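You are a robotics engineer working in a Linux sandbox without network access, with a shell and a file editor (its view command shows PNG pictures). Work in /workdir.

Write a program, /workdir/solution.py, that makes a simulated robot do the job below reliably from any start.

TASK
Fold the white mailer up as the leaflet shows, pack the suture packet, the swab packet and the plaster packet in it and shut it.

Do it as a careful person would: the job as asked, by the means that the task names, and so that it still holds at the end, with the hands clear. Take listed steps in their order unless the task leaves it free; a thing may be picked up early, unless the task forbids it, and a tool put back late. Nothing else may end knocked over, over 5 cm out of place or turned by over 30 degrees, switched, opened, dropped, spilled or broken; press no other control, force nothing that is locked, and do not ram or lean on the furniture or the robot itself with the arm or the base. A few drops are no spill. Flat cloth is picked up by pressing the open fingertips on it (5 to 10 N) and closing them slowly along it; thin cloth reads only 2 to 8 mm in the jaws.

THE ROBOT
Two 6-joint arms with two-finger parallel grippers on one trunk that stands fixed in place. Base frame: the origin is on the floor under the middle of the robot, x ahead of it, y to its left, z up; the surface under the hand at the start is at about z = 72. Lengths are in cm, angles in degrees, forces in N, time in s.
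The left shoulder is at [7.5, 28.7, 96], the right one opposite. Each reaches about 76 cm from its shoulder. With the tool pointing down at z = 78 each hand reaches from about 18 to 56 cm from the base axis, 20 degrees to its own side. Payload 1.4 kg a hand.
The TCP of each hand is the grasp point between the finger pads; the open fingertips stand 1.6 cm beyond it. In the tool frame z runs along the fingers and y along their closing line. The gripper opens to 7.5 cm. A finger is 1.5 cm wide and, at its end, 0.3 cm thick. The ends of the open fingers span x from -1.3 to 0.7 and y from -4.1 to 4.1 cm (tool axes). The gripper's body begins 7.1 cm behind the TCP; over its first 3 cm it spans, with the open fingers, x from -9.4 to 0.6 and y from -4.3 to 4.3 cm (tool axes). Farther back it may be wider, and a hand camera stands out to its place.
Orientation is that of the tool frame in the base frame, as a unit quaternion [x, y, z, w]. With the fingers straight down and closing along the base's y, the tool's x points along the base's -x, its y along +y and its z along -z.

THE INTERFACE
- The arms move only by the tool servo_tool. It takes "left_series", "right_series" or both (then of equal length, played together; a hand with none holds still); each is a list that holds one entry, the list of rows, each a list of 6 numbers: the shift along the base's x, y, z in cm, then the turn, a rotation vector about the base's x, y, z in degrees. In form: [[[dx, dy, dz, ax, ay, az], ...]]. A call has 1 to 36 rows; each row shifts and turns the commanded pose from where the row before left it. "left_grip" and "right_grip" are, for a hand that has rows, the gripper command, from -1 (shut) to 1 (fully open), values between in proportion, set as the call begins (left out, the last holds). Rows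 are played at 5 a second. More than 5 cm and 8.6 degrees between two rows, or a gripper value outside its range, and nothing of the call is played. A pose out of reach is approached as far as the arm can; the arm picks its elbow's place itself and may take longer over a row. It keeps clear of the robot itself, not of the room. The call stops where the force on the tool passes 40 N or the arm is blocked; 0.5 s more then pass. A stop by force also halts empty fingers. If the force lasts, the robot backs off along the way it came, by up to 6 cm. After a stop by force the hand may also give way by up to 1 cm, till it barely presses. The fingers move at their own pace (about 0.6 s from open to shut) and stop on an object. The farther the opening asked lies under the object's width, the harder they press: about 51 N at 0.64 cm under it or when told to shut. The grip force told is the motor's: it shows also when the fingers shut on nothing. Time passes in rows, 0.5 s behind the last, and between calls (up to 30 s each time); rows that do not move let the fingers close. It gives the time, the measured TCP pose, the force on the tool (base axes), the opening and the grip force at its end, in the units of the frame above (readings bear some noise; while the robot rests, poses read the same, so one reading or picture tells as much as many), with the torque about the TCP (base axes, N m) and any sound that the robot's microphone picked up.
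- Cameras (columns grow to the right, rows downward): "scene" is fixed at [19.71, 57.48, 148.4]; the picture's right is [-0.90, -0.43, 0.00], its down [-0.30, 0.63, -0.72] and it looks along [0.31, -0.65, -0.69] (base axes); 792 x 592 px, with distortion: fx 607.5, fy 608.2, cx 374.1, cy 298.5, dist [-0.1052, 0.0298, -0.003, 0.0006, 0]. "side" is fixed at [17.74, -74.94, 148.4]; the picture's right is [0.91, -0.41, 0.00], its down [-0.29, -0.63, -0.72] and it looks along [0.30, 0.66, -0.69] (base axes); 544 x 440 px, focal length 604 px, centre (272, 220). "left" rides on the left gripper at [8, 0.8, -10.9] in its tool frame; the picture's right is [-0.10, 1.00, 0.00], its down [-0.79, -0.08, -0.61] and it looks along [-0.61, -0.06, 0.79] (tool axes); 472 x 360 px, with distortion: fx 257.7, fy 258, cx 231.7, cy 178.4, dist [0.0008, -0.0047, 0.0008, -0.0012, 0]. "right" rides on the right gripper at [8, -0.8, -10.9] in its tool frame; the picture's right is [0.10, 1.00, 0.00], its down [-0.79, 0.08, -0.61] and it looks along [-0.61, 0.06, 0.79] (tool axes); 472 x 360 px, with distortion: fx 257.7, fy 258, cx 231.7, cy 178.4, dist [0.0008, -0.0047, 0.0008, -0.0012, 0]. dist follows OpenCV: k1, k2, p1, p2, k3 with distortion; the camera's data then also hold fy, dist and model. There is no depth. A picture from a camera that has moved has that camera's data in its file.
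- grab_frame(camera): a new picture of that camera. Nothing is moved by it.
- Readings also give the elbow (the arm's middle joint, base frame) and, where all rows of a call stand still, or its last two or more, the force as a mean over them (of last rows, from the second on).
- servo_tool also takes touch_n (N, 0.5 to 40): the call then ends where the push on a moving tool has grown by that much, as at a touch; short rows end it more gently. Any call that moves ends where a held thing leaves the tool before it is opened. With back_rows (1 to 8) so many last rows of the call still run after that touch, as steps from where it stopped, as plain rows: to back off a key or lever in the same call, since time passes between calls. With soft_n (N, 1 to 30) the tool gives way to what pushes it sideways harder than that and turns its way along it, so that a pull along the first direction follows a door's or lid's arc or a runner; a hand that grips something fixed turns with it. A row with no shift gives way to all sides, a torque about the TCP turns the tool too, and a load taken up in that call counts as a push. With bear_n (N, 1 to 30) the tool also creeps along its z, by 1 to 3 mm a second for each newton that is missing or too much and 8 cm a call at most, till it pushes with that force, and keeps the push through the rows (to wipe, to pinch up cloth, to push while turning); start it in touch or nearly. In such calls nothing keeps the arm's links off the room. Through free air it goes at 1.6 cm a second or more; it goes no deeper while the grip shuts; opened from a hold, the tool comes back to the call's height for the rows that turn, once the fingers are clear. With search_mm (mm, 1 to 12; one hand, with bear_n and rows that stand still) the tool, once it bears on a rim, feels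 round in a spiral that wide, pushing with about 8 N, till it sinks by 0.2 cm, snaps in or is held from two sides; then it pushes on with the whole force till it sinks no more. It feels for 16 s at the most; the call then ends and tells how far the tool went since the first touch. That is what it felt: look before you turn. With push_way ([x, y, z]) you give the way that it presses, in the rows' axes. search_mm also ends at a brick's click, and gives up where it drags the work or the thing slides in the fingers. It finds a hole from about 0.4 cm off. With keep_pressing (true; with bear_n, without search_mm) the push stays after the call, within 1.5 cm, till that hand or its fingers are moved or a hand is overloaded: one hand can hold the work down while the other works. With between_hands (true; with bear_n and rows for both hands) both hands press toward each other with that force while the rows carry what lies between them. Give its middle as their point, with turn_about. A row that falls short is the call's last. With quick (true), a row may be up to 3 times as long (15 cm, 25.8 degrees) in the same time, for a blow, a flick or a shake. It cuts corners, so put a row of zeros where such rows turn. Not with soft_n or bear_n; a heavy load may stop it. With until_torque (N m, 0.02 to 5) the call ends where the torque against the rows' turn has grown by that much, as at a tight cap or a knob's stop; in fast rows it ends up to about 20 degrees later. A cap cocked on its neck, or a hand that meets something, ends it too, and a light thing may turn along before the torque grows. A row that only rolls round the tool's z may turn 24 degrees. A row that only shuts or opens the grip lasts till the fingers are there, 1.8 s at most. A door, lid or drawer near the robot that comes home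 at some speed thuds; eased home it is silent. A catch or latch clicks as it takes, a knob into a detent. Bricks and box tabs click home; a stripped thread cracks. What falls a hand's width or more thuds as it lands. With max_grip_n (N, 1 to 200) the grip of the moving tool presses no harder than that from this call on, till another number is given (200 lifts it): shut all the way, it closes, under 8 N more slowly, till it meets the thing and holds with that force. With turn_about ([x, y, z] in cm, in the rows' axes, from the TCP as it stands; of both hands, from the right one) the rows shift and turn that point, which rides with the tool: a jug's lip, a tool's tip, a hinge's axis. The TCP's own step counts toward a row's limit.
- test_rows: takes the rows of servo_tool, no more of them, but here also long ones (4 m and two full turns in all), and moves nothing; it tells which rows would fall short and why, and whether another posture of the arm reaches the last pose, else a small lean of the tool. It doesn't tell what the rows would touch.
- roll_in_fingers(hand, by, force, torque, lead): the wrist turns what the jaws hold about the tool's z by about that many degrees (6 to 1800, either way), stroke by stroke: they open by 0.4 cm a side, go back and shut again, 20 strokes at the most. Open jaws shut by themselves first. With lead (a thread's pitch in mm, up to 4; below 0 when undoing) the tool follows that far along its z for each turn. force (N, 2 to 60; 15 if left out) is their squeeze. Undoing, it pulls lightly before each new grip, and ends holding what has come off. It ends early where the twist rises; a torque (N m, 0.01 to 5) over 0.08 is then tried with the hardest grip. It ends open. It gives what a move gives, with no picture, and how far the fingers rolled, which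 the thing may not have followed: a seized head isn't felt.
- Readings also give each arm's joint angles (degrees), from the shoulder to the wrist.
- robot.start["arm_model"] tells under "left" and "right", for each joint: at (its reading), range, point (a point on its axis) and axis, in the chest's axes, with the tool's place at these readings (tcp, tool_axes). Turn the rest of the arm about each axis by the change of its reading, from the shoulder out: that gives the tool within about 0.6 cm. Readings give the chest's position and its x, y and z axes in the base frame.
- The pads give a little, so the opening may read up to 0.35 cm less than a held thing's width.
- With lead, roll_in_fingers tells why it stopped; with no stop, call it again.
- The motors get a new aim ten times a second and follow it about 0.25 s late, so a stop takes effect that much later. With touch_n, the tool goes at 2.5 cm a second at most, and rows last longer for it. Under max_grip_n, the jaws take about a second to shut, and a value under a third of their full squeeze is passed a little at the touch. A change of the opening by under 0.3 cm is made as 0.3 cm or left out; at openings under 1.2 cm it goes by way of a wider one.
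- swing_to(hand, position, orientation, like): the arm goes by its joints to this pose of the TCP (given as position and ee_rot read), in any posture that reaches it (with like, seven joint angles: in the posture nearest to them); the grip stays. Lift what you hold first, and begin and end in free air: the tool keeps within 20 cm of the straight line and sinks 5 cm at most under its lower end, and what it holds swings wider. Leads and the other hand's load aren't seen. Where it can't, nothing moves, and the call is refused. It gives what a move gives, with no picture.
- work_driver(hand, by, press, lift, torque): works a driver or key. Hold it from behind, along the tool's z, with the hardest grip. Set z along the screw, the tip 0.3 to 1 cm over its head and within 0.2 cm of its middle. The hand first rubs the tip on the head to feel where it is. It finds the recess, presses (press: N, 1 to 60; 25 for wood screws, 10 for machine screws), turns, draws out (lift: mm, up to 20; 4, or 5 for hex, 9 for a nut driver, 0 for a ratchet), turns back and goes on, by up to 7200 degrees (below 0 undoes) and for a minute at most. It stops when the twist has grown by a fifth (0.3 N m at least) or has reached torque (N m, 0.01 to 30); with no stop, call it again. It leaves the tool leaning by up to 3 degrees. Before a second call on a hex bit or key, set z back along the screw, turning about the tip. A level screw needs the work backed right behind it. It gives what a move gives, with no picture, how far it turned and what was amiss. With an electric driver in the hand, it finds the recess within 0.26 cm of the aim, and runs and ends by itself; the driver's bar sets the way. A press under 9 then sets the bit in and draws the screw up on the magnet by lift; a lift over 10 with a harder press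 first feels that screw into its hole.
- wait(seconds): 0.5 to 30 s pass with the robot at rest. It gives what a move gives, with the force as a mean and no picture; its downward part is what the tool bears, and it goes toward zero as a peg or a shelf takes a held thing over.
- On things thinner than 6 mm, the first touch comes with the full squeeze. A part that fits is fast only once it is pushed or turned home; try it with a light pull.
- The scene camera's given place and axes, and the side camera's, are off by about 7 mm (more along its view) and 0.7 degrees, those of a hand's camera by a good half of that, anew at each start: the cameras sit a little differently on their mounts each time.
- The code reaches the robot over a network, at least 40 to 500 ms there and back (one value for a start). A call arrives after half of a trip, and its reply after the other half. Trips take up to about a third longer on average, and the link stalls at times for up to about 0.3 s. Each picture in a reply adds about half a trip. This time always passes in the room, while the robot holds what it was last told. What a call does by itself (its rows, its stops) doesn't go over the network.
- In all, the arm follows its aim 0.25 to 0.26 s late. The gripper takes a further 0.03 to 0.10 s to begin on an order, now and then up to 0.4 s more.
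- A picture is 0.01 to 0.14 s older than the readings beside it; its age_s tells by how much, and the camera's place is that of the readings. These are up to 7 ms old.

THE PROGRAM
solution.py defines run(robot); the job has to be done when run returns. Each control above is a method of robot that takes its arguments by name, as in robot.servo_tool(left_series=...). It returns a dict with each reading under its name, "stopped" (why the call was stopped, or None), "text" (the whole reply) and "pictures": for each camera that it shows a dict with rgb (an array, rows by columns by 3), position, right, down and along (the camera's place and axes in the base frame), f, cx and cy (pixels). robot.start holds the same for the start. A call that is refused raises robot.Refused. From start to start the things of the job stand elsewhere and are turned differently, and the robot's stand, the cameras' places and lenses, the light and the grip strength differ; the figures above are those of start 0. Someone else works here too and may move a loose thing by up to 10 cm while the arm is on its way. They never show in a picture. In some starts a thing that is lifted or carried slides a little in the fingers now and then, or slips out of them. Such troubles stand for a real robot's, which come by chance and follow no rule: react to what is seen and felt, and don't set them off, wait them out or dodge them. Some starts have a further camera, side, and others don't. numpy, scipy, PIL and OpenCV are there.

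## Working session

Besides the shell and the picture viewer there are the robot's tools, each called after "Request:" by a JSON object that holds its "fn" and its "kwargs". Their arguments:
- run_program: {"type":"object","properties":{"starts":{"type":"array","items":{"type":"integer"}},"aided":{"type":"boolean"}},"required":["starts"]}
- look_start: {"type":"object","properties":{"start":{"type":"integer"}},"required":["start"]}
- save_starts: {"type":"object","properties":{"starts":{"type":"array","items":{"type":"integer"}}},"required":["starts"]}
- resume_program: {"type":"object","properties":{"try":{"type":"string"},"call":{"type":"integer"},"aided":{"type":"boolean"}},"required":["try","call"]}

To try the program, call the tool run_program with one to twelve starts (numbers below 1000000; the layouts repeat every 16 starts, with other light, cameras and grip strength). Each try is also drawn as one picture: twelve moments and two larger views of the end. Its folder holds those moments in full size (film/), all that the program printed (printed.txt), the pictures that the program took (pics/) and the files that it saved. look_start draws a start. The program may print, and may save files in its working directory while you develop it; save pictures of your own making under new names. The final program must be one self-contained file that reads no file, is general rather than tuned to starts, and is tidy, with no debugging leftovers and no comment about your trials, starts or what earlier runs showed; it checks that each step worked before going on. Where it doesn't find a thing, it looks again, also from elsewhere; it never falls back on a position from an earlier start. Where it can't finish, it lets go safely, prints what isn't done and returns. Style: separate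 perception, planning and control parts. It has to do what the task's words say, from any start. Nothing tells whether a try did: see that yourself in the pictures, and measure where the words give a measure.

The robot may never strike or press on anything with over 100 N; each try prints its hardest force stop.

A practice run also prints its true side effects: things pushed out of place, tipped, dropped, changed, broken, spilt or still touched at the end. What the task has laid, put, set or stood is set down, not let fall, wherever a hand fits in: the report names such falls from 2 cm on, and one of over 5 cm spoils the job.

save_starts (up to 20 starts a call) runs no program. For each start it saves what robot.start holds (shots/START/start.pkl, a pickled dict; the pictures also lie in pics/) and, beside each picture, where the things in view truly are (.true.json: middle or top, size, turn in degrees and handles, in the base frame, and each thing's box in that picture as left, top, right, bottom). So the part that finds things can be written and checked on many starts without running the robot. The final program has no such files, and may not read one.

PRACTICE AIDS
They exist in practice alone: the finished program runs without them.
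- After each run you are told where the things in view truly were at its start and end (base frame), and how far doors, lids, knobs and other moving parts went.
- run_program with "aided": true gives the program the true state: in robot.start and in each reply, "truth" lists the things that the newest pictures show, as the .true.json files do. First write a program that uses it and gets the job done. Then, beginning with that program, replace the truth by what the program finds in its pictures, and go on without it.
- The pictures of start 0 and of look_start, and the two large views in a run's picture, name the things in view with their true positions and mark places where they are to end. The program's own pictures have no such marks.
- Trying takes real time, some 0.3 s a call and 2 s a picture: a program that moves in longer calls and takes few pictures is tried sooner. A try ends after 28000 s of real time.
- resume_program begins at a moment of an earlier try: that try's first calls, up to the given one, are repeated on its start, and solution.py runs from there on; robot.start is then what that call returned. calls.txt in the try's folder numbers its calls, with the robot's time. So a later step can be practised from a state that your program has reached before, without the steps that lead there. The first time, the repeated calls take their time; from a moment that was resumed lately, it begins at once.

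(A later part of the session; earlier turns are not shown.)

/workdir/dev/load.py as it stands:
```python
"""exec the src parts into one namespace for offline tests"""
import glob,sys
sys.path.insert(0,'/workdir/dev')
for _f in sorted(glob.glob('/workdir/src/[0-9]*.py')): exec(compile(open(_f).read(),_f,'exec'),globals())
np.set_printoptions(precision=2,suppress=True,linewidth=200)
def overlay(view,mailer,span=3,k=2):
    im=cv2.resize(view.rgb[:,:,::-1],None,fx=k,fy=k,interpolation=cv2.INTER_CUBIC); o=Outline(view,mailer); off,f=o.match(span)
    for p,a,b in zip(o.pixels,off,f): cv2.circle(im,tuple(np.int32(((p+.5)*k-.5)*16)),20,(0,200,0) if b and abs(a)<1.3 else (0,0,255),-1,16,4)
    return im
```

```bash
cd /workdir
cat tmp/w1.py; cat dev/sim.py
```

```text
import sys; sys.path.insert(0,'/workdir/dev')
from sim import *
def trial(ratio,state,noise=0,seed=0,verbose=False,mu=1.0,pic=False):
    sim,job=make(Mailer(41.5,0,0,folds(front=88,back=88,fe=80,be=80,Lout=90,Ltop=90,Lin=90,**state)),verbose=verbose,noise=noise,seed=seed,mu=mu)
    sim.check=verbose; sim.My[CREASES.index('right wall top')]*=ratio; sim.top[CREASES.index('right wall top')]=max(30,sim.top[CREASES.index('right wall top')])
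    job.survey=job.locate
    job.stand_by(*SIDES); job.pin(LEFT,*FLOOR_PIN)
    step(sim,job,f'r{ratio} n{noise} mu{mu} roll',lambda:job.roll_side_wall(RIGHT),ok=('l>floor',))
    n=sim.n
    if verbose: step(sim,job,'   seat',lambda:job.seat_side_wall(RIGHT),ok=('l>floor',))
    if pic: sim.strip(n-3,n+1,12,eye=(-40,-3,6),at=(0,-9,6),f=800)
A=dict(Rout=32,Rtop=2,Rin=20); B=dict(Rout=50,Rtop=34,Rin=70); C=dict(Rout=48,Rtop=50,Rin=62)
if __name__=='__main__':
    if sys.argv[1]=='a':
        for r in(.9,1.2,1.5): trial(r,A)
        for k in range(4): trial(1.2,A,.25,k,mu=(.5,1)[k%2])
    else:
        trial(1.2,B,verbose=True,pic=True); trial(1.2,C)
        for k in range(4): trial(1.2,B,.25,k,mu=(.5,1)[k%2])
def trace(ratio,state,mu=1.0,noise=0,seed=0):
    sim,job=make(Mailer(41.5,0,0,folds(front=88,back=88,fe=80,be=80,Lout=90,Ltop=90,Lin=90,**state)),verbose=False,mu=mu,noise=noise,seed=seed)
    sim.check=False; sim.My[CREASES.index('right wall top')]*=ratio; sim.top[CREASES.index('right wall top')]=max(30,sim.top[CREASES.index('right wall top')])
    job.stand_by(*SIDES); job.pin(LEFT,*FLOOR_PIN); job.locate(); note=sim.note
    def n2():
        note(); M=sim.mailer(); at=Place(M,RIGHT); a=sim.arm['right']; p,R=a.pose(np.degrees(sim.d.qpos[sim.ja['right']])+a.home); op=sim.d.joint('rightfa').qpos[0]*200
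        tips=[at.local(p+R@(fingertip(posture(180,28,-55),w,op)*[1,-1,1]))[1:] for w in(1,-1)]; F=np.zeros(6); tot={}
        for i,c in enumerate(sim.d.contact):
            g=[sim.m.geom(x).name for x in c.geom]
            if any(x.startswith('r.') for x in g):
                mujoco.mj_contactForce(sim.m,sim.d,i,F); k=[x for x in g if 'r.' in x][0][3]+[x for x in g if 'r.' not in x][0]; w=c.frame.reshape(3,3).T@F[:3]*(1 if 'r.' in g[0] else -1); tot[k]=tot.get(k,0)+(at.axes.T@w)[1:]
        if M.folds['right outer wall']>60: print(sim.n,*[f"{M.folds['right '+n]:.0f}" for n in('outer wall','wall top','inner wall')],np.round(tips[0],1),np.round(tips[1],1),*[f'{k}{np.round(v).astype(int)}' for k,v in tot.items() if abs(v).max()>.3])
    sim.note=n2; job.roll_side_wall(RIGHT)
"""Own MuJoCo stand-in of robot + mailer, for designing moves. Sim(start, mailer) acts as `robot`."""
import mujoco, pickle, copy
from load import *
import geo
from scipy.spatial.transform import Rotation as Rot
ST=pickle.load(open('/workdir/shots/10/start.pkl','rb'))
def f(v): return ' '.join(f'{x:.5f}' for x in np.ravel(v))
def short(n): return n.replace('white mailer ','').replace('right ','R').replace('left ','L').replace(' wall','').replace('wall ','').replace('front ear','fe').replace('back ear','be').replace('lid wing','wing').replace(' flap','').replace('outer','out').replace('inner','in')
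def clen(n): return {'front':18.2,'back':18.2,'lid':16.7,'tuck':15.8,'fe':5.5,'be':5.5,'out':10.8,'top':10.3,'in':10.3,'wing':9.5}[short(n).lstrip('LR')]
PACK={'suture':(9.5,4.8),'swab':(7,5.4),'plaster':(8.5,4.2)}
class Sim:
    class Refused(Exception): pass
    def __init__(s,mailer,q0=None,packets={},mu=1.3,lag=.5,card=.45):
        s.arm={h:Arm(ST,g) for h,g in(('left',1),('right',-1))}; A='';B='';ACT='';EQ=''; s.verts={}
        def mesh(name,v,extra):
            nonlocal A
            A+=f'<mesh name="{name}" vertex="{f(v/100)}"/>'; s.verts[name]=v
            return f'<geom name="{name}" type="mesh" mesh="{name}" {extra}/>'
        for h,a in s.arm.items():
            P=geo.arm_parts(geo.KIN[h],h,a.home,0); on={1:['upper'],2:['fore','elbow'],3:['j4','l4','j5'],4:[],5:['plate','motor','crank','bar','cam']}
            ex=f'contype="2" conaffinity="0" priority="1" mass="0.001" condim="3" friction="{mu}"'
            for i in range(6):
                B+=f'<body name="{h}{i}" gravcomp="1"><inertial pos="{f(a.points[i]/100)}" mass=".05" diaginertia=".001 .001 .001"/><joint name="{h}{i}" pos="{f(a.points[i]/100)}" axis="{f(a.axes[i])}" armature="{STIFFNESS[i]*.002}" damping="{STIFFNESS[i]*.08}" frictionloss="{STIFFNESS[i]*np.radians(FRICTION_LAG[i])*lag}" solreffriction=".004 1" solimpfriction=".99 .999 .001"/>'
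                for k in on.get(i,[]): B+=mesh(f'{h[0]}.{k}',P[k],ex)
                ACT+=f'<position name="{h}{i}" joint="{h}{i}" kp="{STIFFNESS[i]}"/>'
            for sg,n in((1,'fa'),(-1,'fb')):
                B+=f'<body name="{h}{n}" gravcomp="1"><inertial pos="{f(a.tcp/100)}" mass=".03" diaginertia="1e-5 1e-5 1e-5"/><joint name="{h}{n}" type="slide" axis="{f(sg*a.tool[:,1])}" range="0 .0375" armature=".3" damping="20"/>'+''.join(mesh(f'{h[0]}.{n}{j}',P[f'{n}{j}'],ex) for j in range(4))+'</body>'
            B+='</body>'*6; ACT+=f'<position name="{h}g" joint="{h}fa" kp="16000" kv="100" forcerange="-100 100"/>'; EQ+=f'<joint joint1="{h}fa" joint2="{h}fb" solref=".004 1" solimp=".99 .999 .001"/>'
        def panel(n):
            p=PANELS[n]; o=p.outline
            x=f'<body name="{short(n)}">'+('<freejoint name="box"/>' if n=='floor' else f'<joint name="{short(n)}" pos="{f([p.crease[0]/100,p.crease[1]/100,.0015])}" axis="{f([*p.axis,0])}" range="-40 172" armature="2e-5" damping="{clen(n)*3e-4}" stiffness=".5" frictionloss=".001" solreffriction=".004 1" solimpfriction=".99 .999 .001"/>')
            ex=f'contype="1" conaffinity="3" density="150" friction="{card}" condim="3"'
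            if short(n) in('Lin','Rin'): o=o-[0,.08]*np.sign(o)*(np.abs(o)>20)
            if len(o)==4 and 'inner' not in n:
                lo,hi=o.min(0),o.max(0); s.verts[short(n)]=np.array([[*a,z] for a in o for z in(0,.3)])
                x+=f'<geom name="{short(n)}" type="box" pos="{f([*(lo+hi)/200,.0015])}" size="{f([*(hi-lo)/200,.0015])}" {ex}/>'
            else: x+=mesh(short(n),np.array([[*a,z] for a in o for z in(0,.3)]),ex)
            return x+''.join(panel(c) for c in CREASES if PANELS[c].parent==n)+'</body>'
        B+=panel('floor')
        for n,(x,y,yaw) in packets.items():
            L,W=PACK[n]; s.verts[n]=geo.boxv([-L/2,L/2],[-W/2,W/2],[-.8,.8]); B+=f'<body name="{n}" pos="{x/100} {y/100} .728" euler="0 0 {yaw}"><freejoint/><geom name="{n}" type="box" size="{L/200} {W/200} .008" mass=".015" contype="1" conaffinity="3" friction=".5"/></body>'
        s.m=m=mujoco.MjModel.from_xml_string(f'<mujoco><option timestep=".002" integrator="implicitfast" cone="elliptic" impratio="20"/><default><geom solref=".004 1" solimp=".97 .999 .0005"/></default><asset>{A}</asset><worldbody><geom name="table" type="plane" pos="0 0 .72" size="2 2 .1" contype="1" conaffinity="3" friction=".45"/>{B}</worldbody><actuator>{ACT}</actuator><equality>{EQ}</equality></mujoco>')
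        s.d=d=mujoco.MjData(m); adr=lambda n:m.joint(n).qposadr[0]
        s.ja={h:[adr(f'{h}{i}') for i in range(6)] for h in s.arm}; s.ca=np.array([adr(short(n)) for n in CREASES]); s.cj=np.array([m.joint(short(n)).id for n in CREASES]); s.ba=adr('box')
        s.My=np.array([clen(n)*.007 for n in CREASES]); s.rest=np.array([mailer.folds[n] for n in CREASES],float); s.top=s.rest/.56+10; s.locked=set()
        d.qpos[s.ca]=np.radians(s.rest); d.qpos[s.ba:s.ba+7]=[*mailer.origin/100,cosd(mailer.yaw/2),0,0,sind(mailer.yaw/2)]
        s.q={};s.cmd={};s.g={};s.gt={}
        for h,g in(('left',1),('right',-1)):
            w=parked(g); a=s.arm[h]; s.q[h]=a.solve(w.point,w.turn,np.array(ST[h+'_joint angles'])[JOINTS],TIP,a.limits); s.cmd[h]=a.pose(s.q[h]); s.g[h]=s.gt[h]=7.5
            d.qpos[s.ja[h]]=np.radians(s.q[h]-a.home); d.qpos[adr(h+'fa')]=d.qpos[adr(h+'fb')]=.0375
        for side in(1,-1):
            if mailer.folds[part(side,'wall top')]==90: s.locked.add(side)
        s.n=0; s.film=[]; s.touch={}; s.guard=[]; s.tick(); s.start=dict(ST,**s.reply())
    def mailer(s):
        p=s.d.qpos[s.ba:s.ba+7]; R=Rot.from_quat(p[[4,5,6,3]]).as_matrix(); s.tilt=np.degrees(np.arccos(min(1,R[2,2])))
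        return Mailer(p[0]*100,p[1]*100,np.degrees(np.arctan2(R[1,0],R[0,0])),dict(zip(CREASES,np.degrees(s.d.qpos[s.ca]))))
    def tick(s):
        m,d=s.m,s.d; th=np.degrees(d.qpos[s.ca]); s.top=np.maximum(s.top,np.abs(th)); rg=.44*s.top+5.6; s.rest=np.clip(s.rest,th-rg,th+rg)
        k=s.My*np.interp(s.top,(12,28),(s.unbroken,1))/np.radians(rg); rest=s.rest.copy(); m.dof_frictionloss[m.jnt_dofadr[s.cj]]=s.My*.12
        for side in(1,-1):
            i=[CREASES.index(part(side,n)) for n in('outer wall','wall top','inner wall')]
            if side not in s.locked and abs(th[i[0]]-90)<7 and abs(th[i].sum()-270)<6: s.locked.add(side); s.sound='click'
            if side in s.locked: k[i]=3; rest[i]=90
        m.jnt_stiffness[s.cj]=k; m.qpos_spring[s.ca]=np.radians(rest)
        for h,a in s.arm.items():
            i=m.actuator(h+'0').id; d.ctrl[i:i+6]=np.radians(s.q[h]-a.home); s.g[h]+=np.clip(s.gt[h]-s.g[h],-.2,.2); d.ctrl[i+6]=s.g[h]/200-(.003 if s.g[h]<.01 else 0)
        mujoco.mj_step(m,d,10)
    def note(s):
        m,d=s.m,s.d; F=np.zeros(6); tot={}
        for i,c in enumerate(d.contact):
            a,b=sorted(m.geom(g).name for g in c.geom); 
            if '.' in b: a,b=b,a
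            if '.' in a or s.all and 'table' not in(a,b):
                mujoco.mj_contactForce(m,d,i,F); tot[a+'>'+b]=tot.get(a+'>'+b,0)+np.linalg.norm(F[:3])
        for k,v in tot.items():
            if v>.05: s.touch[k]=max(s.touch.get(k,0),v)
        s.film.append((s.n,d.qpos.copy()))
        if s.watch and len(s.film)%s.every==0:
            M=s.mailer(); t=' '.join(f'{k}:{v:.1f}' for k,v in tot.items() if v>.05 and k[0] in s.who)
            if t: print('    ',s.n,f'{M.x:.1f} {M.yaw:.1f} T{s.tilt:.0f}',' '.join(f'{short(n)}={v:.0f}' for n,v in M.folds.items() if short(n) in s.watch),t)
    unbroken=3; watch=(); every=2; who='l'
    all=False; check=True; avoid=()
    def reply(s,**more):
        r=dict(stopped=None,t=s.d.time,pictures={},**more)
        if getattr(s,'sound',None): r['heard']=s.sound; s.sound=None
        for h,a in s.arm.items():
            q=np.degrees(s.d.qpos[s.ja[h]])+a.home; p,R=a.pose(q)
            r.update({h+'_position':p,h+'_ee_rot':Rot.from_matrix(R).as_quat(),h+'_joint angles':np.insert(q,2,0),h+'_opening':round(s.d.joint(h+'fa').qpos[0]*200,2),h+'_wrist_force':np.zeros(3),h+'_grasp_force':max(0,-s.d.actuator(h+'g').force[0]/2)})
        return r
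    def servo_tool(s,max_grip_n=None,**a):
        s.n+=1; s.touch={}; s.guard=[]; H=[h for h in s.arm if h+'_series' in a]; n=len(a[H[0]+'_series'][0]); worst=[(9,),(9,),(9,)]; more={}
        for h in H:
            if h+'_grip' in a: s.gt[h]=(a[h+'_grip']+1)*3.75
            if max_grip_n: s.m.actuator(h+'g').forcerange=np.array([-2,2])*min(max_grip_n,51)
        for i in range(n):
            q0=dict(s.q); q1=dict(s.q)
            for h in H:
                r=np.array(a[h+'_series'][0][i]); s.cmd[h]=s.cmd[h][0]+r[:3],rotation(r[3:])@s.cmd[h][1]
                q=s.arm[h].solve(*s.cmd[h],s.q[h],np.zeros(3),s.arm[h].limits+[[-2],[2]])
                if q is None: more['out of reach']=1
                else: q1[h]=q
            for t in np.arange(1,11)/10: s.q={h:q0[h]+t*(q1[h]-q0[h]) for h in q0}; s.tick()
            s.note()
            if s.check and (i%3==0 or i==n-1):
                A={h:geo.arm_parts(geo.KIN[h],h,s.q[h],s.g[h]) for h in s.q}
                worst[0]=min(worst[0],geo.nearest(A['left'],A['right'],3),key=lambda x:x[0])
                for h in H: worst[1]=min(worst[1],geo.nearest({k:v for k,v in A[h].items() if k!='upper'},{'beam':geo.BEAM},3),key=lambda x:x[0])
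                if s.avoid:
                    B={n:s.verts[n]@s.d.xmat[s.m.geom(n).bodyid[0]].reshape(3,3).T+s.d.xpos[s.m.geom(n).bodyid[0]]*100 for n in s.avoid}
                    for h in H: worst[2]=min(worst[2],geo.nearest({k:v for k,v in A[h].items() if k!='upper'},B,3),key=lambda x:x[0])
        s.guard=[f'GUARD {w[0]:.1f} {w[1]} {w[2]}' for w in worst if w[0]<2.5]
        for _ in range(25): s.tick()
        s.note(); return s.reply(**more)
    def wait(s,seconds):
        s.n+=1; s.touch={}; s.guard=[]
        for _ in range(int(seconds*50)): s.tick()
        s.note(); return s.reply()
    def picture(s,qpos,eye,at=(0,0,6),f=620,W=400,H=310):
        m=s.m; d=mujoco.MjData(m); d.qpos[:]=qpos; mujoco.mj_kinematics(m,d); parts=[]; c=np.r_[qpos[s.ba:s.ba+2]*100,72]
        for n,v in s.verts.items():
            if n[2:] in('upper','elbow','fore'): continue
            b=m.geom(n).bodyid[0]; col=(200,140,110) if n[:2]=='l.' else (110,180,110) if n[:2]=='r.' else (170,220,255) if n[1:] in('fe','be','wing') else (255,230,200) if n[1:] in('in','top') else (60,60,230) if n in PACK else (250,250,250)
            parts.append((v@d.xmat[b].reshape(3,3).T+d.xpos[b]*100,col))
        return geo.draw(geo.vcam(c+eye,c+at,f,W,H),parts)
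    def strip(s,first=0,last=10**9,k=8,eye=(-42,8,34),cols=4,**kw):
        fr=[x for x in s.film if first<=x[0]<=last]; ims=[]
        for i in np.linspace(0,len(fr)-1,k).astype(int):
            im=s.picture(fr[i][1],np.array(eye),**kw); cv2.putText(im,str(fr[i][0]),(4,16),0,.5,(0,0,255),1); ims.append(im)
        cv2.imwrite('/workdir/tmp/m.png',np.vstack([np.hstack(ims[i:i+cols]) for i in range(0,k,cols)]))
def folds(**k): return {n:k.get(short(n),k.get(short(n).lstrip('LR').replace('in','inn') if short(n)[1:]=='in' else short(n).lstrip('LR'),0.)) for n in CREASES}
def make(mailer,verbose=True,noise=0,seed=0,lag=.5,**kw):
    "a Job on a fresh sim, located by the truth"
    import load
    load.SAG[:]=0; load.FLEX[:]=0; load.BACKLASH[:]=0
    sim=Sim(mailer,lag=1,**kw); job=Job(sim); rng=np.random.default_rng(seed); last={}
    def locate(*a,**k):
        m=sim.mailer(); e=rng.normal(size=3)*noise*[.5,.5,2]; job.mailer=Mailer(m.x+e[0],m.y+e[1],m.yaw+e[2],{n:v+rng.normal()*noise*8 for n,v in m.folds.items()})
    for hand in job.crew.hands.values(): hand.arm.errors[12:15]=rng.normal(size=3)*noise; hand.arm.errors[3:6]=rng.normal(size=3)*noise
    job.locate=locate; locate(); take=job.crew.take
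    def logged(r):
        m=sim.mailer(); ch={n:v for n,v in m.folds.items() if abs(v-last.get(n,mailer.folds[n]))>2}; last.update(ch)
        if verbose and (ch or sim.touch or sim.guard): print(f"{sim.n} t{r['t']:.0f} box {m.x:.1f} {m.y:.1f} {m.yaw:.1f}{' TILT%.0f'%sim.tilt if sim.tilt>2 else ''} |",' '.join(f'{short(n)}={v:.0f}' for n,v in ch.items()),'|',' '.join(f'{k}:{v:.1f}' for k,v in sim.touch.items()),*sim.guard,r.get('heard',''))
        return take(r)
    job.crew.take=logged
    return sim,job

def step(sim,job,label,fn,ok=()):
    "runs fn; prints the state after it, and the hand contacts (max force), those of other parts than fingers marked"
    T={}; G={}; take=job.crew.take; m0=sim.mailer(); top=dict(m0.folds); tilt=[0]; n0=sim.n+1; S=[]
    def logged(r):
        for k,v in sim.touch.items():
            a,b=k.split('>'); k=(a[0] if a[2:4] in('fa','fb') else '!'+a if '.' in a else a)+'>'+b
            if v>T.get(k,(0,))[0]: T[k]=(v,sim.n)
        for g in sim.guard: _,d,*w=g.split(); w='-'.join(w); G[w]=min(G.get(w,(9,)),(float(d),sim.n))
        m=sim.mailer(); tilt[0]=max(tilt[0],sim.tilt); S.extend([r['heard']] if r.get('heard') else []); return take(r)
    job.crew.take=logged; f0=len(sim.film); job.locate()
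    try: fn()
    except Trouble as e: print('  TROUBLE',e)
    job.crew.take=take; m=sim.mailer(); Q=np.degrees([q[sim.ca] for _,q in sim.film[f0:]]).reshape(-1,len(CREASES))
    ch=[f'{short(n)}={m.folds[n]:.0f}({lo:.0f}..{hi:.0f})' for n,lo,hi in zip(CREASES,Q.min(0),Q.max(0)) if hi-lo>6] if len(Q) else []
    print(f"{label} [{n0}-{sim.n}] t{sim.d.time:.0f} box {m.x:.1f} {m.y:.1f} {m.yaw:.0f}{' T%d'%tilt[0] if tilt[0]>2 else ''}",*ch,'|',*[f'{k}:{v:.0f}@{n}' for k,(v,n) in T.items() if k not in ok and v>.3],*[f'G:{k}={d}@{n}' for k,(d,n) in G.items()],*S)
```

```bash
cd /workdir && ls && wc -l src/*
```

```text
build.py
dev
pics
runs
shots
solution.py
src
start0
tmp
tools_mosaic.py
    73 src/00_head.py
   134 src/10_model.py
   153 src/20_arm.py
   263 src/30_see.py
   145 src/33_track.py
   126 src/35_table.py
   326 src/40_plan.py
   178 src/50_ctl.py
   393 src/60_moves.py
   342 src/70_job.py
  2133 total
```

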